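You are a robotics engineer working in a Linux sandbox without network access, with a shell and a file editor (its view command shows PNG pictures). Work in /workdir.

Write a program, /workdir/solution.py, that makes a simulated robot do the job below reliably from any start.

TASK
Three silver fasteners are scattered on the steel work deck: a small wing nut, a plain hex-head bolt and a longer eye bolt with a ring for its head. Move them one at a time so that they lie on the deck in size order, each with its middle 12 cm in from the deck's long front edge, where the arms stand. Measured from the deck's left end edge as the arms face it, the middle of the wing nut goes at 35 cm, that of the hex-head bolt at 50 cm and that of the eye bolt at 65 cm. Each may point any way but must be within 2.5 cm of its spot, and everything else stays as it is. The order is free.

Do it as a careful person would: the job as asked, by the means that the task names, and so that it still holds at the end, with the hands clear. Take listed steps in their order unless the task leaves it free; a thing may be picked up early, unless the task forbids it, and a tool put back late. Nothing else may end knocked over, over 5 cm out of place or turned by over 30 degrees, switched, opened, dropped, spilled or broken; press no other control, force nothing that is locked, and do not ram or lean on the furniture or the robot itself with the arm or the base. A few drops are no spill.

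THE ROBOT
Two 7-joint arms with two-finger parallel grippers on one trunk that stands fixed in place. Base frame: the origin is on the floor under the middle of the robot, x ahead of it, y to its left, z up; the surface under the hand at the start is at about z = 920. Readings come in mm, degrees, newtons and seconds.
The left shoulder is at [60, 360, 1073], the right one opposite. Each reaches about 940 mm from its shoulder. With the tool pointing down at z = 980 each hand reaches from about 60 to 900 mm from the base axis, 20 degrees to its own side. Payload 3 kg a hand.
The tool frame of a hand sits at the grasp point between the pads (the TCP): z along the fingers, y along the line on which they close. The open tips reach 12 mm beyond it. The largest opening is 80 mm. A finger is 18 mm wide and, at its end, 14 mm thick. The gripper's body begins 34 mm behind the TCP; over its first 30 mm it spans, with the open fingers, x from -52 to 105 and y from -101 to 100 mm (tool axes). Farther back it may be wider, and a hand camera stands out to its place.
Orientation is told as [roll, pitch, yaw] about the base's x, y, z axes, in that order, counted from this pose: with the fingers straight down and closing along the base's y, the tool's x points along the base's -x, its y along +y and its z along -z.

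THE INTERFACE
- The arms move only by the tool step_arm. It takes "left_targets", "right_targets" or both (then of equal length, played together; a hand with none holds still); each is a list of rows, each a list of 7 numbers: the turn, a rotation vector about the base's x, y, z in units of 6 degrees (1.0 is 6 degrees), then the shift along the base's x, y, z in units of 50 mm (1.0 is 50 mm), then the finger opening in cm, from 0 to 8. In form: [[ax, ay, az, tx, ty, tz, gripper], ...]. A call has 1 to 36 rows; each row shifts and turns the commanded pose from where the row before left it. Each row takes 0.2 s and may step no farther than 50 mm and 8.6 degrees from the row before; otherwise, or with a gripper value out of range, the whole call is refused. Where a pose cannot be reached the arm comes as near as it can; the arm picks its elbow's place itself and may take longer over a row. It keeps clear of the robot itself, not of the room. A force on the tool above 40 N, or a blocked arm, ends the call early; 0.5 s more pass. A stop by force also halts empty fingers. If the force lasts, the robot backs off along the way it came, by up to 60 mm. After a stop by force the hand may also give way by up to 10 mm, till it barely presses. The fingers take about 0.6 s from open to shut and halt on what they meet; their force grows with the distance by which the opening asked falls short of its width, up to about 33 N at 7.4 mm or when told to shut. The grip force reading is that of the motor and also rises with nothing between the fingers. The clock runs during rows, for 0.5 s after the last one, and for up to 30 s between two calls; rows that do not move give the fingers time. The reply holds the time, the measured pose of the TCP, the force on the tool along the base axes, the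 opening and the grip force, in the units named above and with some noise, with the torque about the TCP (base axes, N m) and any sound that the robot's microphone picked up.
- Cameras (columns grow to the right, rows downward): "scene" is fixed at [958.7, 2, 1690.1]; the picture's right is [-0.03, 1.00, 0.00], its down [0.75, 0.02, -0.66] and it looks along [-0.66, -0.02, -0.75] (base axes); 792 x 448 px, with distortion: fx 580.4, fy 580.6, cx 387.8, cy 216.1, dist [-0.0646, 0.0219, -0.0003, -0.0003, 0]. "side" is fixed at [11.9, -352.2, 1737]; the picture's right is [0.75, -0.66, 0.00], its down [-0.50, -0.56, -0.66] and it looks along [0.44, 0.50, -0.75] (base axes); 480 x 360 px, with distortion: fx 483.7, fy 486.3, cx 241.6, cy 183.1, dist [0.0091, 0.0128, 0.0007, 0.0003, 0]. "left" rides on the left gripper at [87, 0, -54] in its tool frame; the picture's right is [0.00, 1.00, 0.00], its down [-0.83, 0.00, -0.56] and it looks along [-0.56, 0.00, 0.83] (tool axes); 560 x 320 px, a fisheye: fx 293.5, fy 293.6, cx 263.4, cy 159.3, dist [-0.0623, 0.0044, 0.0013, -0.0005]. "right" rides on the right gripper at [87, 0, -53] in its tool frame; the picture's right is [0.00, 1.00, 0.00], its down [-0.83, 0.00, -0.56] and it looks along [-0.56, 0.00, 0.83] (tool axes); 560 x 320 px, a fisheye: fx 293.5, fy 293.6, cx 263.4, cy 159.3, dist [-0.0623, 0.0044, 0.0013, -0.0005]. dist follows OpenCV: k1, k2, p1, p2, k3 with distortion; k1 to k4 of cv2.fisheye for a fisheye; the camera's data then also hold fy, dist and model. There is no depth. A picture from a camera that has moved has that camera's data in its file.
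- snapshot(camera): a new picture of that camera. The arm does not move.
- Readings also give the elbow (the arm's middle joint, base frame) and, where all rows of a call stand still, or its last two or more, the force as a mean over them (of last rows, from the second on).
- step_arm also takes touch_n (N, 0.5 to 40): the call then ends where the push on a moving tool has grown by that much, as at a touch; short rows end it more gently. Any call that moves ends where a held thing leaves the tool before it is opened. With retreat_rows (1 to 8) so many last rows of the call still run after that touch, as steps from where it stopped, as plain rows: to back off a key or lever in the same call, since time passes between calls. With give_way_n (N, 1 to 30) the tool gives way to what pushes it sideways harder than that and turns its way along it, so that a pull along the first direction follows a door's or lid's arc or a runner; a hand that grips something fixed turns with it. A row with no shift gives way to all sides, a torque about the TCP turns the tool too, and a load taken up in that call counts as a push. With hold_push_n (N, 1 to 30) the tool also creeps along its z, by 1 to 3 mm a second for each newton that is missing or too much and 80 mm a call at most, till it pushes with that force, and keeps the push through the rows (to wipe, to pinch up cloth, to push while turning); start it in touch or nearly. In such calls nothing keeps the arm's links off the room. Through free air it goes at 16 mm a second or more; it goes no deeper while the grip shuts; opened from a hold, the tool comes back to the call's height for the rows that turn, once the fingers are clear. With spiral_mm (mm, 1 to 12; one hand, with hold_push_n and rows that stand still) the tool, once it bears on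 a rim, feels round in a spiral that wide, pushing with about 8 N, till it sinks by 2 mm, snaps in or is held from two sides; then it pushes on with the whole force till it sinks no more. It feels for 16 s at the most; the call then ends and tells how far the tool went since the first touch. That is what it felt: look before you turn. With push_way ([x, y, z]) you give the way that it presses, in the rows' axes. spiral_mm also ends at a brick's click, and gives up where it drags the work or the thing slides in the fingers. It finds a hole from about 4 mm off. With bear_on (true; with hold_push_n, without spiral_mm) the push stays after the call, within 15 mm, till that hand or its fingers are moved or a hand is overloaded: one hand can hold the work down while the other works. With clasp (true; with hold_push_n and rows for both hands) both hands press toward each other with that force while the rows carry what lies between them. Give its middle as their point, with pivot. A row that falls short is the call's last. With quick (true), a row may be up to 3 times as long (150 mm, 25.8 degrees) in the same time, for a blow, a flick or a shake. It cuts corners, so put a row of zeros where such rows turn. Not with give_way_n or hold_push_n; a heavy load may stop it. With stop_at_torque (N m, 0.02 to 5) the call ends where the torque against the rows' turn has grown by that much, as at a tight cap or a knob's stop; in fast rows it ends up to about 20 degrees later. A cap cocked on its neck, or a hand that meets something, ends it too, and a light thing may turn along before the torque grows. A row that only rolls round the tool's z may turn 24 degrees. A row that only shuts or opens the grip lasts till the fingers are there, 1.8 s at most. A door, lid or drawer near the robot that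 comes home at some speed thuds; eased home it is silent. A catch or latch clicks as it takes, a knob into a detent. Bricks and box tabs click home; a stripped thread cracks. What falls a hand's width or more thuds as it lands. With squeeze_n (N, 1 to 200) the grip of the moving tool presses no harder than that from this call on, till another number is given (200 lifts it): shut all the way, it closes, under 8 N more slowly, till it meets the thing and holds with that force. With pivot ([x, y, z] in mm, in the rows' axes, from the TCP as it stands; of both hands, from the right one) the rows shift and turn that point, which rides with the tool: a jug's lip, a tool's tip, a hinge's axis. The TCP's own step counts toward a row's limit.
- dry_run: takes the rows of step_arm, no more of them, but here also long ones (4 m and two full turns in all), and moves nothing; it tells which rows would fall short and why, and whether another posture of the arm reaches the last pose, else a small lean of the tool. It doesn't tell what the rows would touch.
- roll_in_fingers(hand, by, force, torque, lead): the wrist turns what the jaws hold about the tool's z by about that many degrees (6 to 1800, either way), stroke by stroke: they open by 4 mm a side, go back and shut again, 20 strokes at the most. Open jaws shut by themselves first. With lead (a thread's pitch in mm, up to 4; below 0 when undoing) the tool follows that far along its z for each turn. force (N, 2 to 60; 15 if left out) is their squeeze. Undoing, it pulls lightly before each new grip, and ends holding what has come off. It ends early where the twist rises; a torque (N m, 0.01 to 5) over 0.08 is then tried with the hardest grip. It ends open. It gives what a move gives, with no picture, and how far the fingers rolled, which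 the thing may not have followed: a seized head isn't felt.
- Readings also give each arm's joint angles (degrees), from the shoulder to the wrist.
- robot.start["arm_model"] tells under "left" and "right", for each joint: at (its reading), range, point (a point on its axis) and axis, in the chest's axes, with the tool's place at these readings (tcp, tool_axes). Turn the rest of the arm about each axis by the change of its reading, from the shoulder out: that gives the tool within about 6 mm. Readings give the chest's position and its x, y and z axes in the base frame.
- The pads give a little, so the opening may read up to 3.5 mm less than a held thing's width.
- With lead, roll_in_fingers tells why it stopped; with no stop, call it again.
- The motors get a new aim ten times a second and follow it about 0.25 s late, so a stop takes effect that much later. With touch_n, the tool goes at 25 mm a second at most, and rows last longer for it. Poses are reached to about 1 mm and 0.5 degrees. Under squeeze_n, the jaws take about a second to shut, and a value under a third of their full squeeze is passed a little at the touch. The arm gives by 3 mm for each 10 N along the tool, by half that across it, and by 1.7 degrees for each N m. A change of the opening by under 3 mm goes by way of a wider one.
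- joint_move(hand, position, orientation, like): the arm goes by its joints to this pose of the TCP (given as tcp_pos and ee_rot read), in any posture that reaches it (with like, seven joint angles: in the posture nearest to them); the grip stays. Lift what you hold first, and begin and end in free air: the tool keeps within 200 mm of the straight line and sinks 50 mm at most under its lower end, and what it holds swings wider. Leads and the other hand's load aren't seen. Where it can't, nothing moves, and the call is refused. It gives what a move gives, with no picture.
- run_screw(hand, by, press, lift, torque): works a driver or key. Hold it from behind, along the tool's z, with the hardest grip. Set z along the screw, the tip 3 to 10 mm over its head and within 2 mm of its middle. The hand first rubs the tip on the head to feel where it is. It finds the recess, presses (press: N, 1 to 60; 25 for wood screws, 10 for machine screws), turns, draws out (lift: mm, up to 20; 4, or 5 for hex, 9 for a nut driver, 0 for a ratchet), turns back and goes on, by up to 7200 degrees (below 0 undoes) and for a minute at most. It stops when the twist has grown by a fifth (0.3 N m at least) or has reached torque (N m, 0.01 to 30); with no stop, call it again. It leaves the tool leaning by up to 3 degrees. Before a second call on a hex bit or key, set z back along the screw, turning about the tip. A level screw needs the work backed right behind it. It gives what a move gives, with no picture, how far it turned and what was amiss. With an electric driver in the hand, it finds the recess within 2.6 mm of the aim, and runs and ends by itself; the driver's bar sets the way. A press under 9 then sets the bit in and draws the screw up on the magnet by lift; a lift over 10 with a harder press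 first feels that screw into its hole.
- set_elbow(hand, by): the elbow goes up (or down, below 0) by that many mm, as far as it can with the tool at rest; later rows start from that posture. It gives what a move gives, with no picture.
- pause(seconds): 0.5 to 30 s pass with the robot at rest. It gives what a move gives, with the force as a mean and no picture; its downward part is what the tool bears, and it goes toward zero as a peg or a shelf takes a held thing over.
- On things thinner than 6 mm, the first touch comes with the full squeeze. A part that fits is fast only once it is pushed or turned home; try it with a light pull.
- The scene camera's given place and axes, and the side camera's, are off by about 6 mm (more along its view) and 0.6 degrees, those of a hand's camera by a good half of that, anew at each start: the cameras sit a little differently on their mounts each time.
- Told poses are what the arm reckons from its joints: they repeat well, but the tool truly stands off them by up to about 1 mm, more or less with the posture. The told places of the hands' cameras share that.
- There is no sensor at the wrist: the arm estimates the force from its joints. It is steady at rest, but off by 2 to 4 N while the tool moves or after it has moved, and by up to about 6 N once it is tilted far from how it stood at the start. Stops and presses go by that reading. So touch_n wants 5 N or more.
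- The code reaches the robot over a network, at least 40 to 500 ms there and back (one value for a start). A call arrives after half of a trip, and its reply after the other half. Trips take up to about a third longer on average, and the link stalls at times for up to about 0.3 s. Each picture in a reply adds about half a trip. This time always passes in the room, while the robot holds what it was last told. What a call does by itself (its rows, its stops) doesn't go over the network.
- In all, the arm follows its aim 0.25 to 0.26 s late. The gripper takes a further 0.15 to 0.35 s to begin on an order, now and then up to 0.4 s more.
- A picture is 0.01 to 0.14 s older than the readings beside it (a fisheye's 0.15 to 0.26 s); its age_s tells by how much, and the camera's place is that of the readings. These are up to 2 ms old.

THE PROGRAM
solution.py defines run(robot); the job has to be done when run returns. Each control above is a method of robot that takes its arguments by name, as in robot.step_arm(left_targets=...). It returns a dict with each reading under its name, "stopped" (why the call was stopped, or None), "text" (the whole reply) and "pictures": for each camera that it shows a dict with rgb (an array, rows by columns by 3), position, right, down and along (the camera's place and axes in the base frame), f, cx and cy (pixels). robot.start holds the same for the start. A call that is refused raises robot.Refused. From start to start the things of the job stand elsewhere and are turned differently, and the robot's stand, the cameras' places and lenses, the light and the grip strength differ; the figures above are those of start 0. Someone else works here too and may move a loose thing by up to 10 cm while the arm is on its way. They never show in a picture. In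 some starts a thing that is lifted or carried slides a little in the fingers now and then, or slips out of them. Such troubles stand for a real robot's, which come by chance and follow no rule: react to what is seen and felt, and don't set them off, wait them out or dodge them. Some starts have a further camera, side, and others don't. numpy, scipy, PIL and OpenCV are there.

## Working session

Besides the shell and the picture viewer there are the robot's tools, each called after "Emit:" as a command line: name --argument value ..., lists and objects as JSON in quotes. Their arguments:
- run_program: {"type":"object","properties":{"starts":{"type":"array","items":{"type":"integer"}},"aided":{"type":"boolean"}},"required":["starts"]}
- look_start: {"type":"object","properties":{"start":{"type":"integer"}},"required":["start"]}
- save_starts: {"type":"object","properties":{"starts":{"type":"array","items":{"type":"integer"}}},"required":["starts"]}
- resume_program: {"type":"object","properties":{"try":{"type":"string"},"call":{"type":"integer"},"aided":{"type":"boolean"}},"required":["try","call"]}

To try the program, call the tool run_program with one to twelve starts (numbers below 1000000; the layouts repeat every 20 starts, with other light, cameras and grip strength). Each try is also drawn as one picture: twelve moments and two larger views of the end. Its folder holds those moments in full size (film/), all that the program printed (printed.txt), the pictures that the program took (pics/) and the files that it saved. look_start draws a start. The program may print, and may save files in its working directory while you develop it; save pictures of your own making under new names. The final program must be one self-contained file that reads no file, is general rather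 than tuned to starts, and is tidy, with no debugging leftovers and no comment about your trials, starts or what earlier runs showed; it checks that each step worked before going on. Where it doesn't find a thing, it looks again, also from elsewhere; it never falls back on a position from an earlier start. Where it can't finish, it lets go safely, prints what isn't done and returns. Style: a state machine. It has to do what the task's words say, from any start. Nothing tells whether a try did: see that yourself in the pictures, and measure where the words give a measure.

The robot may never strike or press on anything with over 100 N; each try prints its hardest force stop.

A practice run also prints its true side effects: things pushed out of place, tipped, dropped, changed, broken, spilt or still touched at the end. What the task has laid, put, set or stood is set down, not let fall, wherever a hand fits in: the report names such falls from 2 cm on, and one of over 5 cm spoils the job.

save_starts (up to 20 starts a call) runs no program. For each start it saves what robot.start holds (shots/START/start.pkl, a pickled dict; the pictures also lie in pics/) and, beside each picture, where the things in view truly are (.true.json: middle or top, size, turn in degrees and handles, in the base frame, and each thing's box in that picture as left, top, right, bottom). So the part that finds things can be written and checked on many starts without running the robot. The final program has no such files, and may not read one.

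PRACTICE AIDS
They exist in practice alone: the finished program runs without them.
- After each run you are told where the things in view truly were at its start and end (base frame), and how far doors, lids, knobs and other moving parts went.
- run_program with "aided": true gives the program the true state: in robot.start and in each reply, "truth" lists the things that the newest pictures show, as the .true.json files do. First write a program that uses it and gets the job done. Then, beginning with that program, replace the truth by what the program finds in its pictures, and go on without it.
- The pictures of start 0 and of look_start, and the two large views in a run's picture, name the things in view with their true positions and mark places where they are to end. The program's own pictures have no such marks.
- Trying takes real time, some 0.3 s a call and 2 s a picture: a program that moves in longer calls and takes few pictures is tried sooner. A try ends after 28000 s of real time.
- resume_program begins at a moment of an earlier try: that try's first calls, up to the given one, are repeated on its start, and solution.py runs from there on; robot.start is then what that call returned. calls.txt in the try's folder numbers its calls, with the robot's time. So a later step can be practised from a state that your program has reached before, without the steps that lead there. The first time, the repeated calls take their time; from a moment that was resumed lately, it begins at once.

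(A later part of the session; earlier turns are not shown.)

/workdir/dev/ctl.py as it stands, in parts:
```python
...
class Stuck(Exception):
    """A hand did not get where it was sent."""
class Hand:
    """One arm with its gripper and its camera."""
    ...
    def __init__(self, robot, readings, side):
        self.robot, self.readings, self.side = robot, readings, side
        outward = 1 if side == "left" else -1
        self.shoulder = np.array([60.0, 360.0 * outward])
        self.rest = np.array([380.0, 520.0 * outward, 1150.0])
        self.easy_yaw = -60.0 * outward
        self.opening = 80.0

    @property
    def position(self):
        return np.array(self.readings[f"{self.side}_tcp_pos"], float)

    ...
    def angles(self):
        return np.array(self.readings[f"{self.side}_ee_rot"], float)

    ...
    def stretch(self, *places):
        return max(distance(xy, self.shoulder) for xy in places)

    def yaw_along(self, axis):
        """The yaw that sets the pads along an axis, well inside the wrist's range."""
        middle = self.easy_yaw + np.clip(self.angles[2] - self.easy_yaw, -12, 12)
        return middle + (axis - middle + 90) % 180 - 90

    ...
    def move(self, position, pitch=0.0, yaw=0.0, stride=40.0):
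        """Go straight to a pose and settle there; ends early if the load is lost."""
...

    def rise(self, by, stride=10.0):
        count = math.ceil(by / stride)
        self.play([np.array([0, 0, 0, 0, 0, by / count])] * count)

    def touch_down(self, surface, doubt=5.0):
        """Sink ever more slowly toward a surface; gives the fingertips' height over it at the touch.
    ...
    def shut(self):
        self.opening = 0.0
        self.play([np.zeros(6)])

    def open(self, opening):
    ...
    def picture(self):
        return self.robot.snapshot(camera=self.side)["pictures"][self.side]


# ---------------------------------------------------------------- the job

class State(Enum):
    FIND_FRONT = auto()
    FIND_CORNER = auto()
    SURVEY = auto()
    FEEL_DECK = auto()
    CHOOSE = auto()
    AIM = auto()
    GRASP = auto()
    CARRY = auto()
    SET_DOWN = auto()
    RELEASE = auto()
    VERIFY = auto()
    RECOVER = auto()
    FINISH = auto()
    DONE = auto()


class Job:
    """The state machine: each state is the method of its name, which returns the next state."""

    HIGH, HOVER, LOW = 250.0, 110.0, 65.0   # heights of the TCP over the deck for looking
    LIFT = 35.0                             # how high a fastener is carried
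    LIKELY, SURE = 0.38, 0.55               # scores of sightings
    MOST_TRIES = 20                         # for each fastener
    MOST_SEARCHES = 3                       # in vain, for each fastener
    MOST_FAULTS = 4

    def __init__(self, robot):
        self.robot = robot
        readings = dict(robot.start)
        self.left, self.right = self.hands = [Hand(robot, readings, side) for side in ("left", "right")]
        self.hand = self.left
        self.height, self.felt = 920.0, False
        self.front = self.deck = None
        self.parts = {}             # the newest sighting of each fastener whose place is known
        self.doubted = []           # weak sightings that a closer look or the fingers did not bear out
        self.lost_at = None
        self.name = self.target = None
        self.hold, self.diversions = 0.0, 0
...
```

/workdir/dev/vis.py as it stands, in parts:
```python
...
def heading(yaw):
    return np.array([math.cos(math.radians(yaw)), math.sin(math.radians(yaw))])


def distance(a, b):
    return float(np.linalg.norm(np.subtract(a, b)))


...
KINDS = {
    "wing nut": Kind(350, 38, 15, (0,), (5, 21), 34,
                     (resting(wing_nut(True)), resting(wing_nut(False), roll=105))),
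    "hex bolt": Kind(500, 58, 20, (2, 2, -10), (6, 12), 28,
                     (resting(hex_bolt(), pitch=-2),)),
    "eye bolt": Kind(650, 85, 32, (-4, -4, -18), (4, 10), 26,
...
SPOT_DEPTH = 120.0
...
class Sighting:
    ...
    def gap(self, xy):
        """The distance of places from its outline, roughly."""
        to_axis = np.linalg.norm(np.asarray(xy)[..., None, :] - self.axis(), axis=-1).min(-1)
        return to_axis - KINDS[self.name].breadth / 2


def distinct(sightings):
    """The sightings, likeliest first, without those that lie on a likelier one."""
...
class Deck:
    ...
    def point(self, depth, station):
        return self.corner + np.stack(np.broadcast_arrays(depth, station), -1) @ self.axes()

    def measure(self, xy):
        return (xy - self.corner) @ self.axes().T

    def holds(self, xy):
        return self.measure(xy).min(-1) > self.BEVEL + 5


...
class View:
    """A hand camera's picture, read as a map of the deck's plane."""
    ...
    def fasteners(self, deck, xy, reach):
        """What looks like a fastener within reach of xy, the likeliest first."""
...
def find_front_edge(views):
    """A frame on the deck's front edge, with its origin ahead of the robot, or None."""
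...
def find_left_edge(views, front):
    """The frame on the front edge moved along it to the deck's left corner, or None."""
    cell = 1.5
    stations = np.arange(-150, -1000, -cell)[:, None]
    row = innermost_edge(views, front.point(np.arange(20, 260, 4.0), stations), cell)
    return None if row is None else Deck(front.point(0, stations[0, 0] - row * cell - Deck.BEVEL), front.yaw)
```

```bash
cd /workdir && python - <<'E'
import pickle
s=pickle.load(open('shots/0/start.pkl','rb'))
print({k:(v if k not in('pictures','arm_model','text') else '...') for k,v in s.items()})
print(s['arm_model']['right'])
s=open('dev/ctl.py').read()
s=s[:s.index('# ---------------------------------------------------------------- the job')]+'''# ---------------------------------------------------------------- the job

class State(Enum):
    FIND_FRONT = auto()
    FIND_CORNER = auto()
    SURVEY = auto()
    FEEL_DECK = auto()
    CHOOSE = auto()
    AIM = auto()
    GRASP = auto()
    CARRY = auto()
    SET_DOWN = auto()
    SLIPPED = auto()
    VERIFY = auto()
    RECOVER = auto()
    FINISH = auto()
    DONE = auto()


class Job:
    """The state machine: each state is the method of its name, which returns the next state."""

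    HIGH, HOVER, LOW = 250.0, 110.0, 65.0   # heights of the TCP over the deck for looking
    LIFT = 35.0                             # how high a fastener is carried
    LIKELY, SURE = 0.38, 0.55               # scores of sightings
    MOST_TRIES, MOST_SEARCHES = 24, 3       # for each fastener
    MOST_FAULTS = 5

    def __init__(self, robot):
        self.robot = robot
        readings = dict(robot.start)
        self.left, self.right = self.hands = [Hand(robot, readings, side) for side in ("left", "right")]
        self.hand = self.left
        self.height, self.felt = 920.0, False
        self.front = self.deck = None
        self.parts = {}         # the newest sighting of each fastener whose place is known
        self.doubted = []       # sightings that a closer look or the fingers did not bear out
        self.lost_at = None
        self.name = self.target = None
        self.hold, self.diverted = 0.0, False
        self.tries, self.misses, self.layings, self.searches = Counter(), Counter(), Counter(), Counter()
        self.faults = 0
        self.verified = False

    def run(self):
        state = State.FIND_FRONT
        while state is not State.DONE:
            try:
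                state = getattr(self, state.name.lower())()
            except (Stuck, self.robot.Refused) as fault:
                print(f"Fault: {fault}")
                self.faults += 1
                if state is State.FINISH:
                    break
                state = State.RECOVER if self.faults < self.MOST_FAULTS else State.FINISH
        self.report()

    # ------------------------------------------------------------ states

    def find_front(self):
        """Look at the front edge with both hands, from over the deck and from before it."""
        for x in (450, 370, 570):
            self.front = find_front_edge([self.view_from(hand, (x + ahead, y), self.HIGH + 20, pitch)
                                          for hand, y in ((self.right, -200), (self.left, 250))
                                          for ahead, pitch in ((40, 42), (-50, 15))])
            if self.front:
                return State.FIND_CORNER
        print("The deck's front edge was not found.")
        return State.FINISH

    def find_corner(self):
        """Follow the front edge to the left till two views agree on the deck's end."""
        views = []
        for leftward in (420, 540, 660, 300, 180):
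            views.append(self.view_from(self.left, self.front.point(80, -leftward), self.HIGH - 20, 10))
            self.deck = find_left_edge(views[-2:], self.front)
            if self.deck:
                return State.SURVEY
        print("The deck's left edge was not found.")
        return State.FINISH

    def survey(self):
        """Look for the fasteners whose places aren't known."""
        missing, seen, best = self.missing(), list(self.parts.values()), {}

        def all_found(score):
            return all(name in best and self.trust(best[name]) > score for name in missing)

        for sweep in self.sweeps():
            for xy, height in sweep:
                view = self.view_from(self.nearest_hand(xy), xy, height, pitch=5)
                seen = distinct(seen + view.fasteners(self.deck, xy + 70 * heading(self.deck.yaw), 200))
                best = {s.name: s for s in sorted(seen, key=self.trust)
                        if s.name in missing and s.score > self.LIKELY}
                if all_found(self.SURE):
                    break
            if all_found(self.LIKELY):
                break
        self.parts.update(best)
        self.searches.update(self.missing())
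        return State.CHOOSE

    def feel_deck(self):
        """Measure the deck's height with the fingertips at a bare place."""
        xy = self.free_place(self.deck.point(SPOT_DEPTH, KINDS["hex bolt"].station))
        self.use(self.nearest_hand(xy))
        self.hand.opening = 30.0
        self.hand.move(np.append(xy, self.height + self.HOVER))
        met = self.hand.touch_down(self.height, doubt=15)
        self.withdraw()
        if met is None:
            raise Stuck("the deck was not felt")
        self.height, self.felt = self.height + met, True
        return State.CHOOSE

    def choose(self):
        """Settle which fastener goes where next, and by which hand."""
        if self.missing():
            return State.SURVEY
        waiting = [name for name in sorted(self.parts, key=lambda name: self.misses[name])
                   if not self.is_home(name) and self.tries[name] < self.MOST_TRIES]
        ready = [name for name in waiting if not self.blockers(name)]
        in_the_way = [other for name in waiting for other in self.blockers(name) if other in waiting]
        if not ready and not in_the_way:
            return State.FINISH if self.verified else State.VERIFY
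        if not self.felt:
            return State.FEEL_DECK
        self.name = (ready or in_the_way)[0]
        xy, self.target = self.parts[self.name].xy, self.spot(self.name)
        if not ready or self.nearest_hand(xy, self.target).stretch(xy, self.target) > Hand.EASY_REACH:
            self.target = self.free_place(self.target, self.name)
        self.use(self.nearest_hand(xy, self.target))
        self.tries[self.name] += 1
        return State.AIM

    def aim(self):
        """Come down over the fastener till a close look finds it where the fingers will close."""
        kind, misses = KINDS[self.name], self.misses[self.name]
        self.hold = kind.holds[misses % len(kind.holds)]
        self.hand.opening = kind.opening - (7 if misses % 4 == 3 else 0)
        for height in (self.HOVER, self.LOW, self.LOW, self.LOW):
            before = self.parts[self.name]
            now = self.look_at(self.name, height, self.hold)
            if not now or self.is_home(self.name):
                break
            aligned = abs(heading(now.yaw) @ heading(before.yaw)) > 0.96
            if height == self.LOW and aligned and distance(now.xy, before.xy) < 7:
                return State.GRASP
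        self.withdraw()
        return State.CHOOSE

    def grasp(self):
        """Sink to the deck round the fastener and lift it if the fingers shut on its thickness."""
        kind, hand = KINDS[self.name], self.hand
        self.verified = self.diverted = False
        self.go_over(self.parts[self.name], self.LOW, self.hold)
        met = hand.touch_down(self.height)
        if met is not None and met < 3:
            hand.shut()
            if kind.held[0] < hand.width < kind.held[1]:
                hand.rise(self.LIFT)
                return State.CARRY if hand.loaded else State.SLIPPED
            hand.open(kind.opening)
        print(f"The fingers missed the {self.name}.")
        self.misses[self.name] += 1
        self.doubted.append(self.forget(self.name))
        self.withdraw()
        return State.SURVEY

    def carry(self):
        """Take the fastener over its target, round the others."""
        hand = self.hand
        height, yaw = hand.position[2], hand.angles[2]
        for xy in self.route(hand.position[:2], self.target + self.hold * heading(self.parts[self.name].yaw)):
            hand.move(np.append(xy, height), yaw=yaw, stride=25)
            if not hand.loaded:
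                return State.SLIPPED
        return State.SET_DOWN

    def set_down(self):
        """Lower the fastener till it bears, let go and see where it lies."""
        hand, part = self.hand, self.parts[self.name]
        met = hand.touch_down(self.height)
        if not hand.loaded:
            return State.SLIPPED
        if met is not None and met > 12 and not self.diverted:
            print(f"Something is under the {self.name}.")
            self.parts, self.diverted = {self.name: part}, True
            self.target = self.free_place(self.target, self.name, keep_off=[self.target])
            hand.rise(self.LIFT / 2)
            return State.CARRY
        hand.open(KINDS[self.name].opening)
        self.withdraw()
        self.layings[self.name] += 1
        part.xy = self.target
        self.look_at(self.name, self.HOVER)
        return State.CHOOSE

    def slipped(self):
        """Open the fingers while they are low, then look for what they lost."""
        print(f"The {self.name} slipped out of the fingers.")
        self.forget(self.name)
        self.hand.open(KINDS[self.name].opening)
        self.withdraw()
        return State.SURVEY

    def verify(self):
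        """Look at every fastener once more."""
        for name in [name for name in KINDS if name in self.parts]:
            self.use(self.nearest_hand(self.parts[name].xy))
            self.look_at(name, self.HOVER)
        self.verified = True
        return State.CHOOSE

    def recover(self):
        """Get the working arm back into its first posture."""
        self.let_go()
        self.hand.reset()
        return State.CHOOSE if self.deck else State.FIND_FRONT

    def finish(self):
        self.let_go()
        self.use(self.hand)
        self.hand.move(self.hand.rest)
        return State.DONE

    # ------------------------------------------------------------ what is known

    def spot(self, name):
        return self.deck.point(SPOT_DEPTH, KINDS[name].station)

    def is_home(self, name):
        """Whether it lies on its spot; a little more is allowed once it has been laid several times."""
        allowed = np.interp(self.layings[name], (2, 5), (10, 16))
        return name in self.parts and distance(self.parts[name].xy, self.spot(name)) < allowed

    def missing(self):
        return [name for name in KINDS if name not in self.parts and self.searches[name] < self.MOST_SEARCHES]

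    def others(self, name):
        return [part for part in self.parts.values() if part.name != name]

    def blockers(self, name):
        room = max(KINDS[name].length / 2, 32) + 12
        return [part.name for part in self.others(name) if part.gap(self.spot(name)) < room]

    def trust(self, sighting):
        return sighting.score - 0.12 * sum(old.name == sighting.name and distance(old.xy, sighting.xy) < 20
                                           for old in self.doubted)

    def forget(self, name):
        self.lost_at = self.hand.position[:2]
        return self.parts.pop(name)

    def report(self):
        for name in KINDS:
            if name not in self.parts:
                print(f"Not done: the {name} was not found.")
                continue
            depth, station = self.deck.measure(self.parts[name].xy)
            print(f"{'Done' if self.is_home(name) else 'Not done'}: the {name} lies {depth:.0f} mm "
                  f"from the front edge and {station:.0f} mm from the left edge.")

    # ------------------------------------------------------------ planning

    def nearest_hand(self, *places):
        return min(self.hands, key=lambda hand: hand.stretch(*places))

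    def sweeps(self):
        """Two lists of (place, height) to look from, high and low, beginning where a fastener was lost."""
        shift = 40 * max(self.searches[name] for name in self.missing())
        high = [self.deck.point(80, station - shift) for station in range(200, 1000, 250)]
        low = [self.deck.point(depth, station - shift) for station in range(130, 1100, 160)
               for depth in (50, 170, 290)]
        low = [xy for xy in low if self.nearest_hand(xy).stretch(xy) < Hand.EASY_REACH]
        if self.lost_at is not None:
            depth, station = self.deck.measure(self.lost_at)
            high.sort(key=lambda xy: distance(xy, self.lost_at))
            high.insert(0, self.deck.point(max(depth - 70, 40), station))
        return [(xy, self.HIGH) for xy in high], [(xy, self.HOVER + 40) for xy in low]

    def free_place(self, near, name=None, keep_off=()):
        """The nearest place that both hands reach and where a fastener is in no other's way."""
        places = self.deck.point(np.arange(80, 201, 20)[:, None], np.arange(150, 851, 25)).reshape(-1, 2)
        keep_off = [*keep_off, *(self.spot(other) for other in KINDS if name and other != name)]

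        def cost(xy):
            lacks = ([70 - part.gap(xy) for part in self.others(name)]
                     + [115 - distance(xy, place) for place in keep_off]
                     + [hand.stretch(xy) - Hand.EASY_REACH for hand in self.hands])
            return distance(xy, near) + 100 * np.maximum(lacks, 0).sum()

        return min(places, key=cost)

    def route(self, start, end):
        """The corners of a short way on which the load doesn't pass over another fastener."""
        first, last = self.deck.measure(np.array([start, end]))[:, 1]
        stations = first + (last - first) * np.array([0.15, 0.85])
        ways = [[end]] + [[*self.deck.point(depth, stations), end] for depth in range(60, 221, 20)]

        def cost(way):
            legs = list(zip([start, *way], way))
            points = np.vstack([np.linspace(a, b, 2 + int(distance(a, b) / 10)) for a, b in legs])
            crowding = sum(np.maximum(45 - part.gap(points), 0).sum() for part in self.others(self.name))
            return sum(distance(a, b) for a, b in legs) + 2 * crowding + 5 * len(way)

        return min(ways, key=cost)

    # ------------------------------------------------------------ shared moves

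    def use(self, hand):
        """Make a hand the working one, with the other out of its way."""
        for other in self.hands:
            if other is not hand and distance(other.position, other.rest) > 10:
                self.hand = other
                other.move(other.rest)
        self.hand = hand

    def view_from(self, hand, xy, height, pitch):
        self.use(hand)
        hand.move(np.append(xy, self.height + height), pitch)
        return View(hand.picture(), self.height)

    def go_over(self, part, height, hold):
        xy = part.xy + hold * heading(part.yaw)
        self.hand.move(np.append(xy, self.height + height), yaw=self.hand.yaw_along(part.yaw))

    def look_at(self, name, height, hold=0.0):
        """Look at a fastener from close above; gives the new sighting, or None if it is gone."""
        self.go_over(self.parts[name], height, hold)
        view = View(self.hand.picture(), self.height)
        seen = [s for s in view.fasteners(self.deck, self.parts[name].xy, 70)
                if s.name == name and s.score > self.LIKELY]
        if not seen:
            self.doubted.append(self.forget(name))
            return None
        self.parts[name] = max(seen, key=self.trust)
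        return self.parts[name]

    def withdraw(self):
        lacking = self.height + self.HOVER - self.hand.position[2]
        if lacking > 1:
            self.hand.rise(lacking, stride=20)

    def let_go(self):
        """Set down whatever the working hand holds and raise the hand."""
        if self.hand.opening == 0:
            self.hand.touch_down(self.height)
            self.hand.open(KINDS[self.name].opening)
            self.forget(self.name)
        self.withdraw()


def run(robot):
    Job(robot).run()
'''
s=s.replace('''        self.easy_yaw = -60.0 * outward
''','''        self.easy_yaw = -60.0 * outward
        self.first_posture = readings[f"{side}_joint angles"]
''').replace('''    def rise(self, by''','''    def reset(self):
        self.readings.update(self.robot.joint_move(hand=self.side, position=self.rest.tolist(),
                                                   orientation=[0, 0, 0], like=self.first_posture))

    def rise(self, by''')
open('dev/ctl.py','w').write(s)
E
cat > dev/hook.py <<'E'


# ======== dev hook
import pickle as _pk, time as _tm
def run(robot):
    log=open('trace.txt','w'); pics=[]
    def L(*a): print(*a,file=log); log.flush()
    job=Job(robot)
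    def wrap_state(n):
        f=getattr(Job,n)
        def g(self):
            L('==',n,self.name,self.hand.side,'t',self.hand.readings['t']); return f(self)
        setattr(Job,n,g)
    for s in State:
        if s is not State.DONE: wrap_state(s.name.lower())
    play=Hand.play
    def p2(self,steps,**o):
        r=play(self,steps,**o); d=self.readings
        L('   play',len(steps),o,self.position,self.angles,'F',d[self.side+'_ft_force'],'w',self.width,(d['stopped'] or '')[:110]); return r
    Hand.play=p2
    pic=Hand.picture
    def p3(self):
        r=pic(self); pics.append(dict(pic=r,cam=self.side,tcp=self.position,deck=None if job.deck is None else (job.deck.corner,job.deck.yaw),height=job.height)); return r
    Hand.picture=p3
    fs=View.fasteners
    def f2(self,deck,xy,reach):
        r=fs(self,deck,xy,reach); pics[-1].update(xy=xy,reach=reach)
        L('   pic',len(pics)-1,[(s.name,np.round(s.xy).tolist(),round(s.yaw),round(s.score,2)) for s in r if s.score>0.25]); return r
    View.fasteners=f2
    try: job.run()
    finally:
        L('deck',job.deck,job.height); _pk.dump(pics,open('pics.pkl','wb'))
E
cat > dev/build.sh <<'E'
#!/bin/sh
cd /workdir
if [ "$1" = dev ]; then cat dev/vis.py dev/ctl.py dev/hook.py > solution.py; else cat dev/vis.py dev/ctl.py > solution.py; fi
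python -m py_compile solution.py && wc -l solution.py; rm -rf __pycache__
E
chmod +x dev/build.sh; dev/build.sh dev
```

```text
{'stopped': None, 'text': '...', 't': 0.0, 'left_tcp_pos': [532.7, 296.0, 1162.9], 'left_ee_rot': [0.0, 0.0, 0.0], 'left_ft_force': [0.0, 0.0, 0.0], 'left_wrist_torque': [0.0, 0.0, 0.0], 'left_gripper_width': 79.9, 'left_grip_force': 0.1, 'left_joint angles': [1.6, -15.2, 5.5, 121.5, 1.5, 73.5, 6.5], 'left_elbow': [56.2, 352.1, 1399.0], 'right_tcp_pos': [624.1, -275.6, 1206.7], 'right_ee_rot': [0.0, 0.1, 0.0], 'right_ft_force': [0.0, 0.0, 0.0], 'right_wrist_torque': [0.0, 0.0, 0.0], 'right_gripper_width': 79.9, 'right_grip_force': 0.0, 'right_joint angles': [5.3, 1.5, 3.2, 96.7, 0.0, 81.9, 8.6], 'right_elbow': [150.0, -346.9, 1387.1], 'chest position': [-0.1, 0.0, 1073.0], 'chest axes': [[1.0, 0.0, 0.0], [0.0, 1.0, 0.0], [0.0, 0.0, 1.0]], 'pictures': '...', 'arm_model': '...'}
{'at': [5.31, 1.48, 3.23, 96.71, -0.04, 81.86, 8.56], 'range': [[-164.0, 164.0], [-99.0, 99.0], [-164.0, 164.0], [6.0, 174.0], [-164.0, 164.0], [-33.0, 179.0], [-209.0, 119.0]], 'point': [[60.0, -360.0, 0.0], [60.0, -360.0, 0.0], [68.1, -359.2, 315.9], [149.7, -347.0, 313.8], [537.2, -288.9, 340.7], [537.2, -288.9, 340.7], [624.1, -275.7, 233.7]], 'axis': [[0.0, 0.0, 1.0], [-0.0925, 0.9957, 0.0], [0.0258, 0.0024, 0.9997], [-0.1484, 0.9889, 0.0015], [0.9788, 0.1471, -0.1424], [-0.1485, 0.9889, 0.0007], [-0.0009, 0.0006, -1.0]], 'slides': [False, False, False, False, False, False, False], 'tcp': [624.0, -275.7, 133.7], 'tool_axes': [[-1.0, 0.0003, 0.0009], [0.0003, 1.0, 0.0006], [-0.0009, 0.0006, -1.0]]}
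847 solution.py
```

Emit:
run_program --starts '[20,21,24,31]'

```text
start 20: the program ran to its end; ended at 226 s after 123 calls; force stops 0; side effects: none; picture: runs/005_start20/film.png
truly, at the start (base frame, mm): wing nut middle [433.0, -123.0, 930.0], turned -90.0 degrees; steel deck top [720.0, -200.0, 920.0], turned -90.0 degrees; bolt middle [395.0, 62.0, 929.0], turned -90.0 degrees; eye bolt middle [587.0, -21.0, 924.0], turned -90.0 degrees; aluminium offcut middle [665.0, -200.0, 923.0], turned -110.0 degrees; aluminium offcut middle [715.0, -210.0, 923.0], turned -85.0 degrees; aluminium offcut middle [675.0, -285.0, 923.0], turned -60.0 degrees; gas nozzle middle [791.0, -262.0, 932.0], turned -132.0 degrees; wire brush middle [690.0, 300.0, 940.0], turned -82.0 degrees; aluminium test panel middle [740.0, -10.0, 931.0], turned -87.0 degrees; pliers middle [672.0, -422.0, 928.0], turned -85.0 degrees; torch trigger middle [813.0, -419.0, 935.0], slid to -0.0 (shut 0.0, open 5.0); welding torch middle [804.0, -397.0, 933.0], turned -132.0 degrees; scouring pad middle [810.0, 290.0, 925.0], turned -78.0 degrees; nozzle reamer middle [964.0, -234.0, 929.0], turned -86.0 degrees
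truly, at the end (base frame, mm): wing nut middle [484.0, 196.0, 930.0], turned -90.0 degrees; steel deck top [720.0, -200.0, 920.0], turned -90.0 degrees; bolt middle [484.0, 49.0, 928.0], turned -101.0 degrees; eye bolt middle [483.0, -98.0, 924.0], turned -90.0 degrees; pliers middle [672.0, -422.0, 928.0], turned -85.0 degrees; aluminium offcut middle [675.0, -285.0, 923.0], turned -60.0 degrees
truly, parts that move: torch trigger slides from 0 (shut) to 5 (open) mm: -0 at the start, -0 to -0 on the way, -0 at the end
The hex bolt slipped out of the fingers.
The hex bolt slipped out of the fingers.
Done: the wing nut lies 119 mm from the front edge and 352 mm from the left edge.
Done: the hex bolt lies 118 mm from the front edge and 499 mm from the left edge.
Done: the eye bolt lies 115 mm from the front edge and 649 mm from the left edge.

start 21: the program ran to its end; ended at 182 s after 100 calls; force stops 0; side effects: none; picture: runs/005_start21/film.png
truly, at the start (base frame, mm): wing nut middle [560.0, -140.0, 930.0], turned -90.0 degrees; steel deck top [670.0, -200.0, 920.0], turned -90.0 degrees; bolt middle [371.0, 231.0, 929.0], turned -90.0 degrees; eye bolt middle [521.0, 64.0, 924.0], turned -90.0 degrees; wire brush middle [640.0, 300.0, 940.0], turned -82.0 degrees; aluminium offcut middle [615.0, -200.0, 923.0], turned -110.0 degrees; aluminium offcut middle [625.0, -285.0, 923.0], turned -60.0 degrees; aluminium offcut middle [665.0, -210.0, 923.0], turned -85.0 degrees; scouring pad middle [760.0, 290.0, 925.0], turned -78.0 degrees; pliers middle [622.0, -422.0, 928.0], turned -85.0 degrees; gas nozzle middle [741.0, -262.0, 932.0], turned -132.0 degrees; aluminium test panel middle [690.0, -10.0, 931.0], turned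 -87.0 degrees; spray bottle trigger middle [938.0, 185.0, 1145.0], turned to -0.0 degrees (shut 0.0, open 20.0); sponge middle [830.0, 410.0, 936.0]; spray bottle middle [950.0, 220.0, 1055.0], turned 70.0 degrees; torch trigger middle [763.0, -419.0, 935.0], slid to -0.0 (shut 0.0, open 5.0)
truly, at the end (base frame, mm): wing nut middle [441.0, 203.0, 930.0], turned -90.0 degrees; steel deck top [670.0, -200.0, 920.0], turned -90.0 degrees; bolt middle [440.0, 53.0, 925.0], turned -70.0 degrees; eye bolt middle [439.0, -96.0, 924.0], turned -90.0 degrees; pliers middle [622.0, -422.0, 928.0], turned -85.0 degrees; aluminium offcut middle [625.0, -285.0, 923.0], turned -60.0 degrees; wire brush middle [640.0, 300.0, 940.0], turned -82.0 degrees
truly, parts that move: spray bottle trigger turns from 0 (shut) to 20 (open) degrees: -0 at the start, -0 to -0 on the way, -0 at the end; torch trigger slides from 0 (shut) to 5 (open) mm: -0 at the start, -0 to -0 on the way, -0 at the end
The hex bolt slipped out of the fingers.
Done: the wing nut lies 119 mm from the front edge and 350 mm from the left edge.
Done: the hex bolt lies 120 mm from the front edge and 500 mm from the left edge.
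Done: the eye bolt lies 123 mm from the front edge and 647 mm from the left edge.

start 24: the program ran to its end; ended at 171 s after 85 calls; force stops 0; side effects: none; picture: runs/005_start24/film.png
truly, at the start (base frame, mm): wing nut middle [551.0, -29.0, 930.0], turned -90.0 degrees; steel deck top [770.0, -250.0, 920.0], turned -90.0 degrees; bolt middle [678.0, 221.0, 929.0], turned -90.0 degrees; eye bolt middle [670.0, -5.0, 924.0], turned -90.0 degrees; wire brush middle [740.0, 250.0, 940.0], turned -82.0 degrees; aluminium offcut middle [715.0, -250.0, 923.0], turned -110.0 degrees; aluminium offcut middle [725.0, -335.0, 923.0], turned -60.0 degrees; aluminium offcut middle [765.0, -260.0, 923.0], turned -85.0 degrees; aluminium test panel middle [790.0, -60.0, 931.0], turned -87.0 degrees; scouring pad middle [860.0, 240.0, 925.0], turned -78.0 degrees; pliers middle [722.0, -472.0, 928.0], turned -85.0 degrees; gas nozzle middle [841.0, -312.0, 932.0], turned -132.0 degrees; sponge middle [930.0, 360.0, 936.0]
truly, at the end (base frame, mm): wing nut middle [534.0, 139.0, 930.0], turned -94.0 degrees; steel deck top [770.0, -250.0, 920.0], turned -90.0 degrees; bolt middle [535.0, -9.0, 929.0], turned -89.0 degrees; eye bolt middle [535.0, -151.0, 924.0], turned -90.0 degrees; pliers middle [722.0, -472.0, 928.0], turned -85.0 degrees
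truly, parts that move: spray bottle trigger turns from 0 (shut) to 20 (open) degrees: -0 at the start, -0 to -0 on the way, -0 at the end
Done: the wing nut lies 113 mm from the front edge and 349 mm from the left edge.
Done: the hex bolt lies 118 mm from the front edge and 508 mm from the left edge.
Done: the eye bolt lies 117 mm from the front edge and 650 mm from the left edge.

start 31: the program ran to its end; ended at 174 s after 89 calls; force stops 0; side effects: none; picture: runs/005_start31/film.png
truly, at the start (base frame, mm): wing nut middle [568.0, -237.0, 930.0], turned -90.0 degrees; steel deck top [770.0, -200.0, 920.0], turned -90.0 degrees; bolt middle [611.0, 94.0, 929.0], turned -90.0 degrees; eye bolt middle [660.0, -68.0, 924.0], turned -90.0 degrees; aluminium offcut middle [725.0, -285.0, 923.0], turned -60.0 degrees; aluminium offcut middle [715.0, -200.0, 923.0], turned -110.0 degrees; pliers middle [722.0, -422.0, 928.0], turned -85.0 degrees; aluminium offcut middle [765.0, -210.0, 923.0], turned -85.0 degrees; gas nozzle middle [841.0, -262.0, 932.0], turned -132.0 degrees; torch trigger middle [863.0, -419.0, 935.0], slid to -0.0 (shut 0.0, open 5.0); welding torch middle [854.0, -397.0, 933.0], turned -132.0 degrees; wire brush middle [740.0, 300.0, 940.0], turned -82.0 degrees; aluminium test panel middle [790.0, -10.0, 931.0], turned -87.0 degrees; nozzle reamer middle [1014.0, -234.0, 929.0], turned -86.0 degrees
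truly, at the end (base frame, mm): wing nut middle [536.0, 206.0, 930.0], turned -91.0 degrees; steel deck top [770.0, -200.0, 920.0], turned -90.0 degrees; bolt middle [534.0, 53.0, 929.0], turned -91.0 degrees; eye bolt middle [536.0, -93.0, 924.0], turned -90.0 degrees; pliers middle [722.0, -422.0, 928.0], turned -85.0 degrees
truly, parts that move: torch trigger slides from 0 (shut) to 5 (open) mm: -0 at the start, -0 to -0 on the way, -0 at the end
Done: the wing nut lies 125 mm from the front edge and 345 mm from the left edge.
Done: the hex bolt lies 124 mm from the front edge and 500 mm from the left edge.
Done: the eye bolt lies 118 mm from the front edge and 648 mm from the left edge.
```

View /workdir/runs/005_start20/film.png

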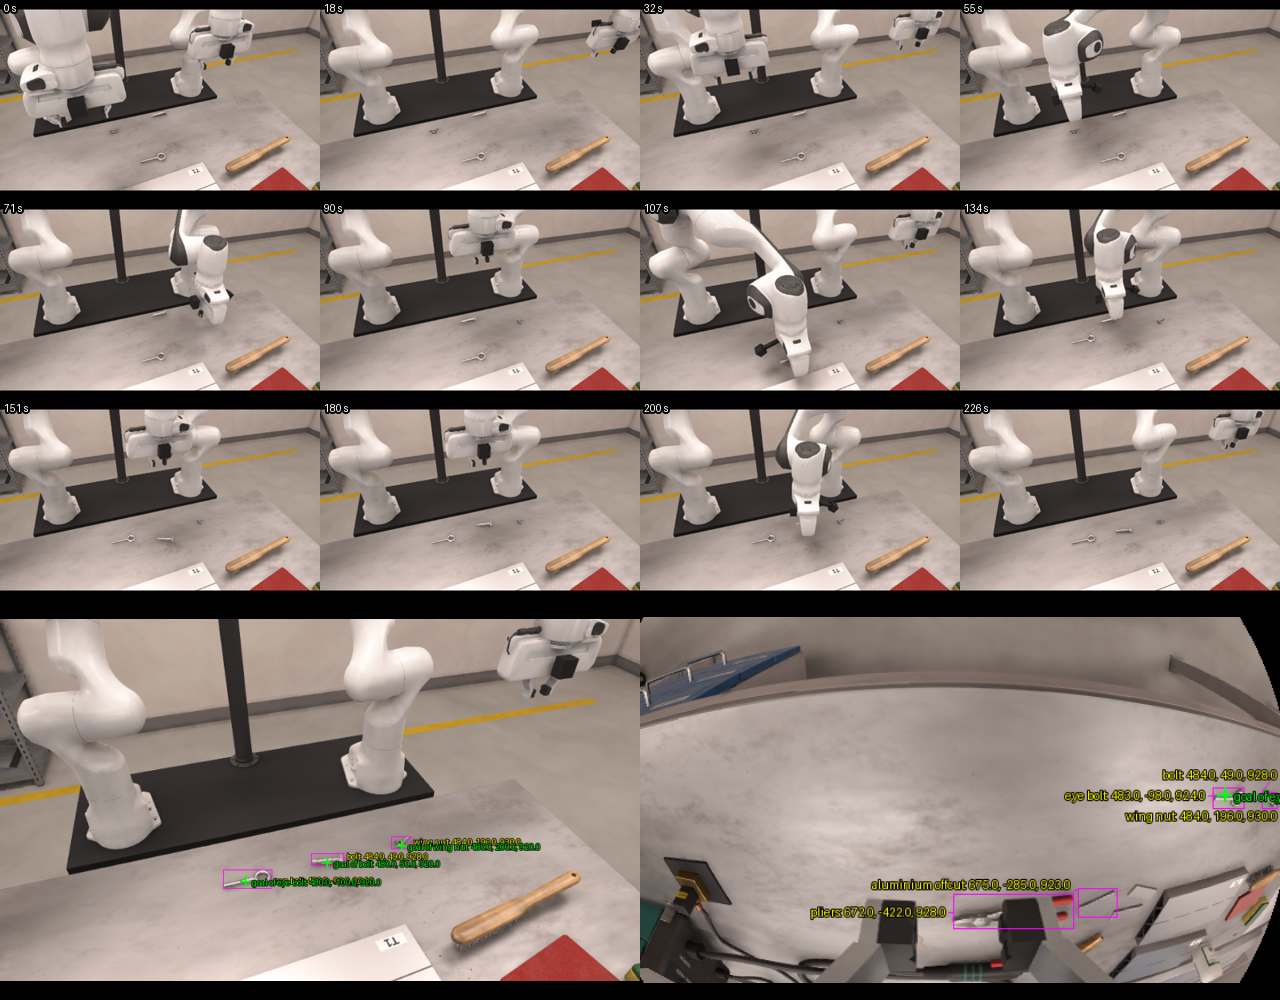

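```bash
cd /workdir && cut -c1-200 runs/005_start24/trace.txt
```

```text
== find_front None left t 0.0
   play 8 {} [ 379.9  519.7 1150. ] [ 0.   0.  -0.1] F [-2.0, -0.5, 0.8] w 79.9 
   play 7 {} [ 490.5 -200.4 1190.3] [-0.3 42.  -0.3] F [-0.7, -0.4, -1.4] w 79.9 
   play 5 {} [ 399.6 -199.8 1189.4] [ 0.3 15.2  0.4] F [1.3, 0.9, -0.1] w 79.9 
   play 10 {} [ 379.  -520.3 1149.4] [-0.2 -0.1 -0.2] F [1.2, 0.2, 0.1] w 79.9 
   play 9 {} [ 489.6  249.7 1190.6] [ 0.  42.  -0.2] F [-2.6, 1.6, 0.0] w 79.9 
   play 5 {} [ 399.6  250.2 1190.2] [ 0.1 15.2  0.5] F [-2.5, 0.4, -0.7] w 79.9 
== find_corner None left t 14.1
   play 6 {} [ 496.1  421.3 1150.2] [-0.2  9.9 -0.4] F [-2.0, 1.7, -1.8] w 79.9 
   play 4 {} [ 494.5  539.3 1149.9] [0.1 9.9 0. ] F [-2.0, 0.6, 0.4] w 79.9 
== survey None left t 19.1
   play 8 {} [ 495.   293.3 1169.8] [0.  5.  0.3] F [-2.8, 1.5, 0.3] w 79.9 
   pic 6 [('hex bolt', [672.0, 212.0], 90, 0.56), ('hex bolt', [617.0, 485.0], 356, 0.27)]
   play 8 {} [ 495.4   43.1 1170.1] [ 0.1  5.  -0.1] F [-0.5, -0.8, 0.6] w 79.9 
   pic 7 [('eye bolt', [664.0, -14.0], 88, 0.73), ('hex bolt', [672.0, 207.0], 90, 0.65), ('wing nut', [547.0, -35.0], 86, 0.5)]
   play 14 {} [ 379.9  520.8 1150.2] [-0.1  0.2 -0.1] F [-1.9, 0.5, 0.9] w 79.9 
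   play 10 {} [ 494.3 -206.9 1169.6] [0.  4.8 0.1] F [2.2, 0.0, 0.2] w 79.9 
   pic 8 [('wing nut', [546.0, -27.0], 88, 0.61), ('hex bolt', [689.0, -243.0], 74, 0.26)]
== choose None right t 33.9
== feel_deck None right t 33.9
   play 10 {} [ 380.1 -520.  1149.8] [0.2 0.4 0.1] F [1.8, 0.2, -1.0] w 79.9 
   play 14 {} [ 534.    67.8 1030.7] [ 0.1 -0.2  0. ] F [-0.8, 0.4, -0.1] w 29.6 
   play 53 {'touch_n': 6} [534.8  68.1 932.2] [ 0.  -0.2  0. ] F [-0.3, 0.3, 0.4] w 29.6 stopped in row 5 (left hand): the force on the tool changed by as much as was asked; the commanded pose now li
   play 1 {} [534.7  68.  933.4] [ 0.  -0.2  0. ] F [-0.8, 0.6, 0.1] w 29.6 
   play 5 {} [ 534.5   68.6 1029.5] [ 0.  -0.2  0. ] F [-0.7, -0.7, -0.4] w 29.6 
== choose None left t 54.2
== aim wing nut left t 54.2
   play 13 {} [ 546.3  -28.2 1028.8] [ -0.1   0.  -91.8] F [-1.3, 0.3, 0.2] w 33.7 
   pic 9 [('wing nut', [545.0, -25.0], 88, 0.55)]
   play 3 {} [544.9 -24.3 985. ] [ -0.1   0.  -92.3] F [-1.0, -0.4, 0.6] w 33.7 
   pic 10 [('wing nut', [546.0, -24.0], 86, 0.56)]
== grasp wing nut left t 59.4
   play 2 {} [546.2 -23.2 985.2] [  0.4   0.1 -93.8] F [-0.9, 0.5, 0.8] w 33.7 
   play 25 {'touch_n': 6} [545.6 -23.7 932.5] [  0.4   0.1 -93.8] F [-1.2, 0.6, 3.2] w 33.7 stopped in row 23 (left hand): the force on the tool changed by as much as was asked; the commanded pose now
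   play 1 {} [545.9 -24.  933.4] [  0.4   0.1 -93.8] F [-1.1, 1.0, 2.3] w 33.7 
   play 1 {} [545.9 -24.  933.3] [  0.4   0.1 -93.8] F [-0.9, 0.8, 2.2] w 11.9 
   play 4 {} [546.2 -23.7 967.8] [  0.4   0.1 -93.7] F [-1.2, 1.3, -0.7] w 11.9 
== carry wing nut left t 70.0
   play 8 {} [534.7 143.7 967.9] [  0.    0.  -93.8] F [-1.8, -1.3, -0.8] w 11.9 
== set_down wing nut left t 72.3
   play 23 {'touch_n': 6} [535.1 143.6 933.5] [  0.1   0.  -93.8] F [-2.2, 1.6, 1.5] w 11.9 stopped in row 20 (left hand): the force on the tool changed by as much as was asked; the commanded pose now
   play 1 {} [535.  143.3 934.4] [  0.1   0.  -93.8] F [-1.4, 1.4, 0.8] w 11.9 
   play 1 {} [535.  143.3 934.4] [  0.1   0.  -93.8] F [-1.4, 1.4, 1.0] w 34.0 
   play 5 {} [ 534.7  144.  1028.4] [ -0.3  -0.1 -93.8] F [-2.3, -0.9, 0.7] w 34.0 
   play 2 {} [ 535.6  143.  1031.3] [  0.2   0.  -93.8] F [-1.6, -0.7, 0.9] w 34.0 
   pic 11 [('wing nut', [529.0, 144.0], 84, 0.59)]
== choose wing nut left t 83.5
== aim hex bolt left t 83.5
   play 5 {} [ 671.5  209.5 1028.7] [ -0.3   0.  -90.4] F [-1.9, 0.3, 0.8] w 27.9 
   pic 12 [('hex bolt', [673.0, 223.0], 92, 0.7)]
   play 3 {} [673.2 224.3 985.5] [  0.3   0.1 -88. ] F [-1.5, -0.2, -0.7] w 27.9 
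   pic 13 [('hex bolt', [673.0, 223.0], 92, 0.67), ('hex bolt', [729.0, 285.0], 98, 0.31), ('hex bolt', [760.0, 229.0], 282, 0.27)]
== grasp hex bolt left t 88.5
   play 2 {} [673.1 224.3 984.4] [ -0.2   0.1 -88.1] F [-1.5, -0.6, 0.2] w 27.9 
   play 25 {'touch_n': 6} [673.5 224.7 932.2] [ -0.2   0.1 -88.1] F [-2.9, -1.3, 0.8] w 27.9 stopped in row 24 (left hand): the force on the tool changed by as much as was asked; the commanded pose no
   play 1 {} [673.3 224.8 933.2] [ -0.2   0.1 -88.1] F [-2.3, -1.1, 0.1] w 27.9 
   play 1 {} [673.3 224.8 933.3] [ -0.2   0.1 -88.1] F [-2.4, -0.8, 0.5] w 8.5 
   play 4 {} [673.3 224.9 968.3] [ -0.2   0.1 -88.1] F [-1.3, 1.2, -0.7] w 8.5 
== carry hex bolt left t 100.2
   play 12 {} [534.4  -4.9 967.9] [ -0.1  -0.4 -87.9] F [-2.2, 1.6, -1.4] w 8.5 
== set_down hex bolt left t 103.3
   play 23 {'touch_n': 6} [535.   -5.1 933.5] [ -0.1  -0.3 -88. ] F [-2.2, -0.5, 1.0] w 8.5 stopped in row 20 (left hand): the force on the tool changed by as much as was asked; the commanded pose now
   play 1 {} [535.   -5.  934.3] [ -0.1  -0.4 -88. ] F [-2.9, -0.3, 0.3] w 8.5 
   play 1 {} [535.1  -5.  934.4] [ -0.1  -0.4 -88. ] F [-2.7, -0.5, 0.9] w 27.5 
   play 5 {} [ 534.7   -5.1 1029.5] [ -0.1  -0.3 -88. ] F [-1.5, 1.2, -0.5] w 27.5 
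   play 2 {} [ 534.9   -6.7 1029.6] [  0.4   0.2 -88. ] F [-1.4, 0.4, -0.8] w 27.5 
   pic 14 [('hex bolt', [529.0, -7.0], 92, 0.72)]
== choose hex bolt left t 113.0
   play 16 {} [ 379.7  519.8 1150. ] [ 0.  -0.2  0.4] F [-1.6, -0.7, -1.7] w 27.5 
== aim eye bolt right t 117.7
   play 16 {} [ 663.7  -19.1 1029.6] [ 0.1  0.1 87.8] F [1.0, -0.5, 1.0] w 25.5 
   pic 15 [('eye bolt', [667.0, -10.0], 90, 0.8), ('hex bolt', [709.0, 35.0], 92, 0.38), ('wing nut', [722.0, 34.0], 60, 0.25)]
   play 3 {} [667.4 -12.9 985.4] [ 0.   0.  90.2] F [0.5, -0.8, -1.4] w 25.5 
   pic 16 [('eye bolt', [667.0, -10.0], 90, 0.73), ('hex bolt', [714.0, -5.0], 92, 0.35), ('eye bolt', [724.0, -65.0], 282, 0.26)]
== grasp eye bolt right t 124.8
   play 2 {} [667.5 -15.1 984.3] [ 0.   0.  90.2] F [0.0, -0.4, -0.6] w 25.5 
   play 25 {'touch_n': 6} [667.1 -14.6 932.2] [ 0.   0.  90.2] F [1.7, 1.3, 1.8] w 25.5 stopped in row 23 (right hand): the force on the tool changed by as much as was asked; the commanded pose now 
   play 1 {} [667.1 -14.7 933.2] [ 0.   0.  90.2] F [1.2, 0.8, 0.5] w 25.5 
   play 1 {} [667.2 -14.7 933.3] [ 0.   0.  90.2] F [0.6, 0.8, 0.3] w 6.5 
   play 4 {} [667.  -14.8 968.6] [ 0.   0.  90.2] F [1.4, -0.4, -1.9] w 6.5 
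== carry eye bolt right t 135.9
   play 9 {} [ 535.  -160.9  968.1] [ 0.   0.  90.2] F [1.0, 1.4, 1.2] w 6.5 
== set_down eye bolt right t 138.4
   play 23 {'touch_n': 6} [ 535.2 -160.7  933.1] [ 0.   0.1 90.2] F [0.8, 0.8, 0.7] w 6.5 stopped in row 19 (right hand): the force on the tool changed by as much as was asked; the commanded pose now 
   play 1 {} [ 535.2 -160.9  934. ] [ 0.   0.  90.2] F [0.4, 1.2, -0.5] w 6.5 
   play 1 {} [ 535.3 -160.9  934.1] [ 0.   0.  90.2] F [0.6, 0.9, 0.1] w 26.5 
   play 5 {} [ 535.  -160.5 1030.1] [ 0.   0.  90.2] F [2.1, -0.5, -1.0] w 26.5 
   play 2 {} [ 535.5 -157.  1029. ] [ 0.   0.  89.7] F [1.7, -0.5, 0.1] w 26.5 
   pic 17 [('eye bolt', [532.0, -156.0], 90, 0.83)]
== choose eye bolt right t 147.9
== verify eye bolt right t 147.9
   play 13 {} [ 378.6 -519.1 1150.5] [-0.1 -0.2  0.2] F [-0.2, 0.0, 0.1] w 26.5 
   play 14 {} [ 529.5  144.9 1030.1] [ -0.2  -0.1 -96.1] F [-1.8, 0.9, 1.9] w 27.5 
   pic 18 [('wing nut', [528.0, 144.0], 84, 0.48)]
   play 14 {} [ 379.6  521.3 1150. ] [ 0.3 -0.2  0.1] F [-2.7, -2.5, -0.6] w 27.5 
   play 15 {} [ 529.6   -7.1 1029.8] [-0.1  0.2 91.9] F [0.7, -0.1, -0.1] w 26.5 
   pic 19 [('hex bolt', [533.0, -15.0], 92, 0.78)]
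   play 5 {} [ 531.8 -158.3 1030.3] [ 0.1 -0.2 90. ] F [1.6, -0.6, -1.4] w 26.5 
   pic 20 [('eye bolt', [532.0, -156.0], 90, 0.83)]
== choose eye bolt right t 166.2
== finish eye bolt right t 166.2
   play 13 {} [ 380.5 -518.8 1150.2] [0.  0.1 0. ] F [1.6, 0.0, -1.1] w 26.5 
deck Deck(corner=array([415.25, 493.5 ]), yaw=np.float64(-2.220446049250313e-16)) 919.8000000000001
```

```bash
cd /workdir && ls runs/005_start20 runs/005_start20/film; tail -3 runs/005_start20/calls.txt | cut -c1-250; cat runs/005_start20/printed.txt | head -5; grep -h -A3 -B3 "== slipped" runs/005_start2[01]/trace.txt | cut -c1-260
```

```text
runs/005_start20:
calls.txt
film
film.png
pics
pics.pkl
printed.txt
solution.py
trace.txt

runs/005_start20/film:
00_0s.png
01_18s.png
02_32s.png
03_55s.png
04_71s.png
05_90s.png
06_107s.png
07_134s.png
08_151s.png
09_180s.png
10_200s.png
11_226s.png
121 221.6 s snapshot
122 222.8 s step_arm
123 226.1 s step_arm
The hex bolt slipped out of the fingers.
The hex bolt slipped out of the fingers.
Done: the wing nut lies 119 mm from the front edge and 352 mm from the left edge.
Done: the hex bolt lies 118 mm from the front edge and 499 mm from the left edge.
Done: the eye bolt lies 115 mm from the front edge and 649 mm from the left edge.
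   play 4 {} [416.1  18.1 967.9] [ -0.2  -0.2 -92.1] F [1.1, 2.2, -2.2] w 8.5 
== carry hex bolt left t 143.3
   play 5 {} [484.6  53.3 968.9] [  0.3   0.1 -92.1] F [-0.1, 0.0, 0.0] w 0.0 
== slipped hex bolt left t 144.9
   play 1 {} [484.6  53.2 968.9] [  0.3   0.1 -92.1] F [0.3, 0.3, -0.2] w 28.1 
   play 4 {} [ 483.4   53.  1029.4] [  0.3   0.1 -92.1] F [1.0, 0.9, -2.1] w 28.1 
== survey hex bolt left t 147.6
--
   play 4 {} [524.6  45.8 968.7] [ 1.000e-01  1.000e-01 -1.137e+02] F [1.5, 0.4, -2.2] w 8.5 
== carry hex bolt left t 172.2
   play 3 {} [484.3  52.8 968.5] [  -0.4    0.  -113.6] F [2.6, 0.8, -2.0] w 0.0 
== slipped hex bolt left t 173.4
   play 1 {} [484.3  52.8 968.5] [  -0.4    0.  -113.6] F [2.4, 0.9, -1.7] w 28.1 
   play 4 {} [ 484.6   53.2 1030.4] [  -0.3    0.  -113.6] F [1.3, -0.2, -1.5] w 28.1 
== survey hex bolt left t 176.1
--
   play 1 {} [371.1 231.4 933.7] [ -0.3  -0.3 -88.2] F [0.2, 1.2, 0.3] w 28.0 
   play 1 {} [371.  231.5 933.7] [ -0.3  -0.4 -88.2] F [0.3, 1.4, 0.3] w 8.4 
   play 4 {} [371.1 231.8 968.8] [ -0.3  -0.3 -88.2] F [-0.8, -0.8, -0.8] w 0.0 
== slipped hex bolt left t 104.9
   play 1 {} [371.  231.8 968.7] [ -0.3  -0.3 -88.2] F [-0.7, -0.6, -0.6] w 28.0 
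   play 4 {} [ 370.7  231.6 1029.2] [ -0.3  -0.3 -88.2] F [0.0, -0.7, -1.5] w 28.0 
== survey hex bolt left t 107.6
```

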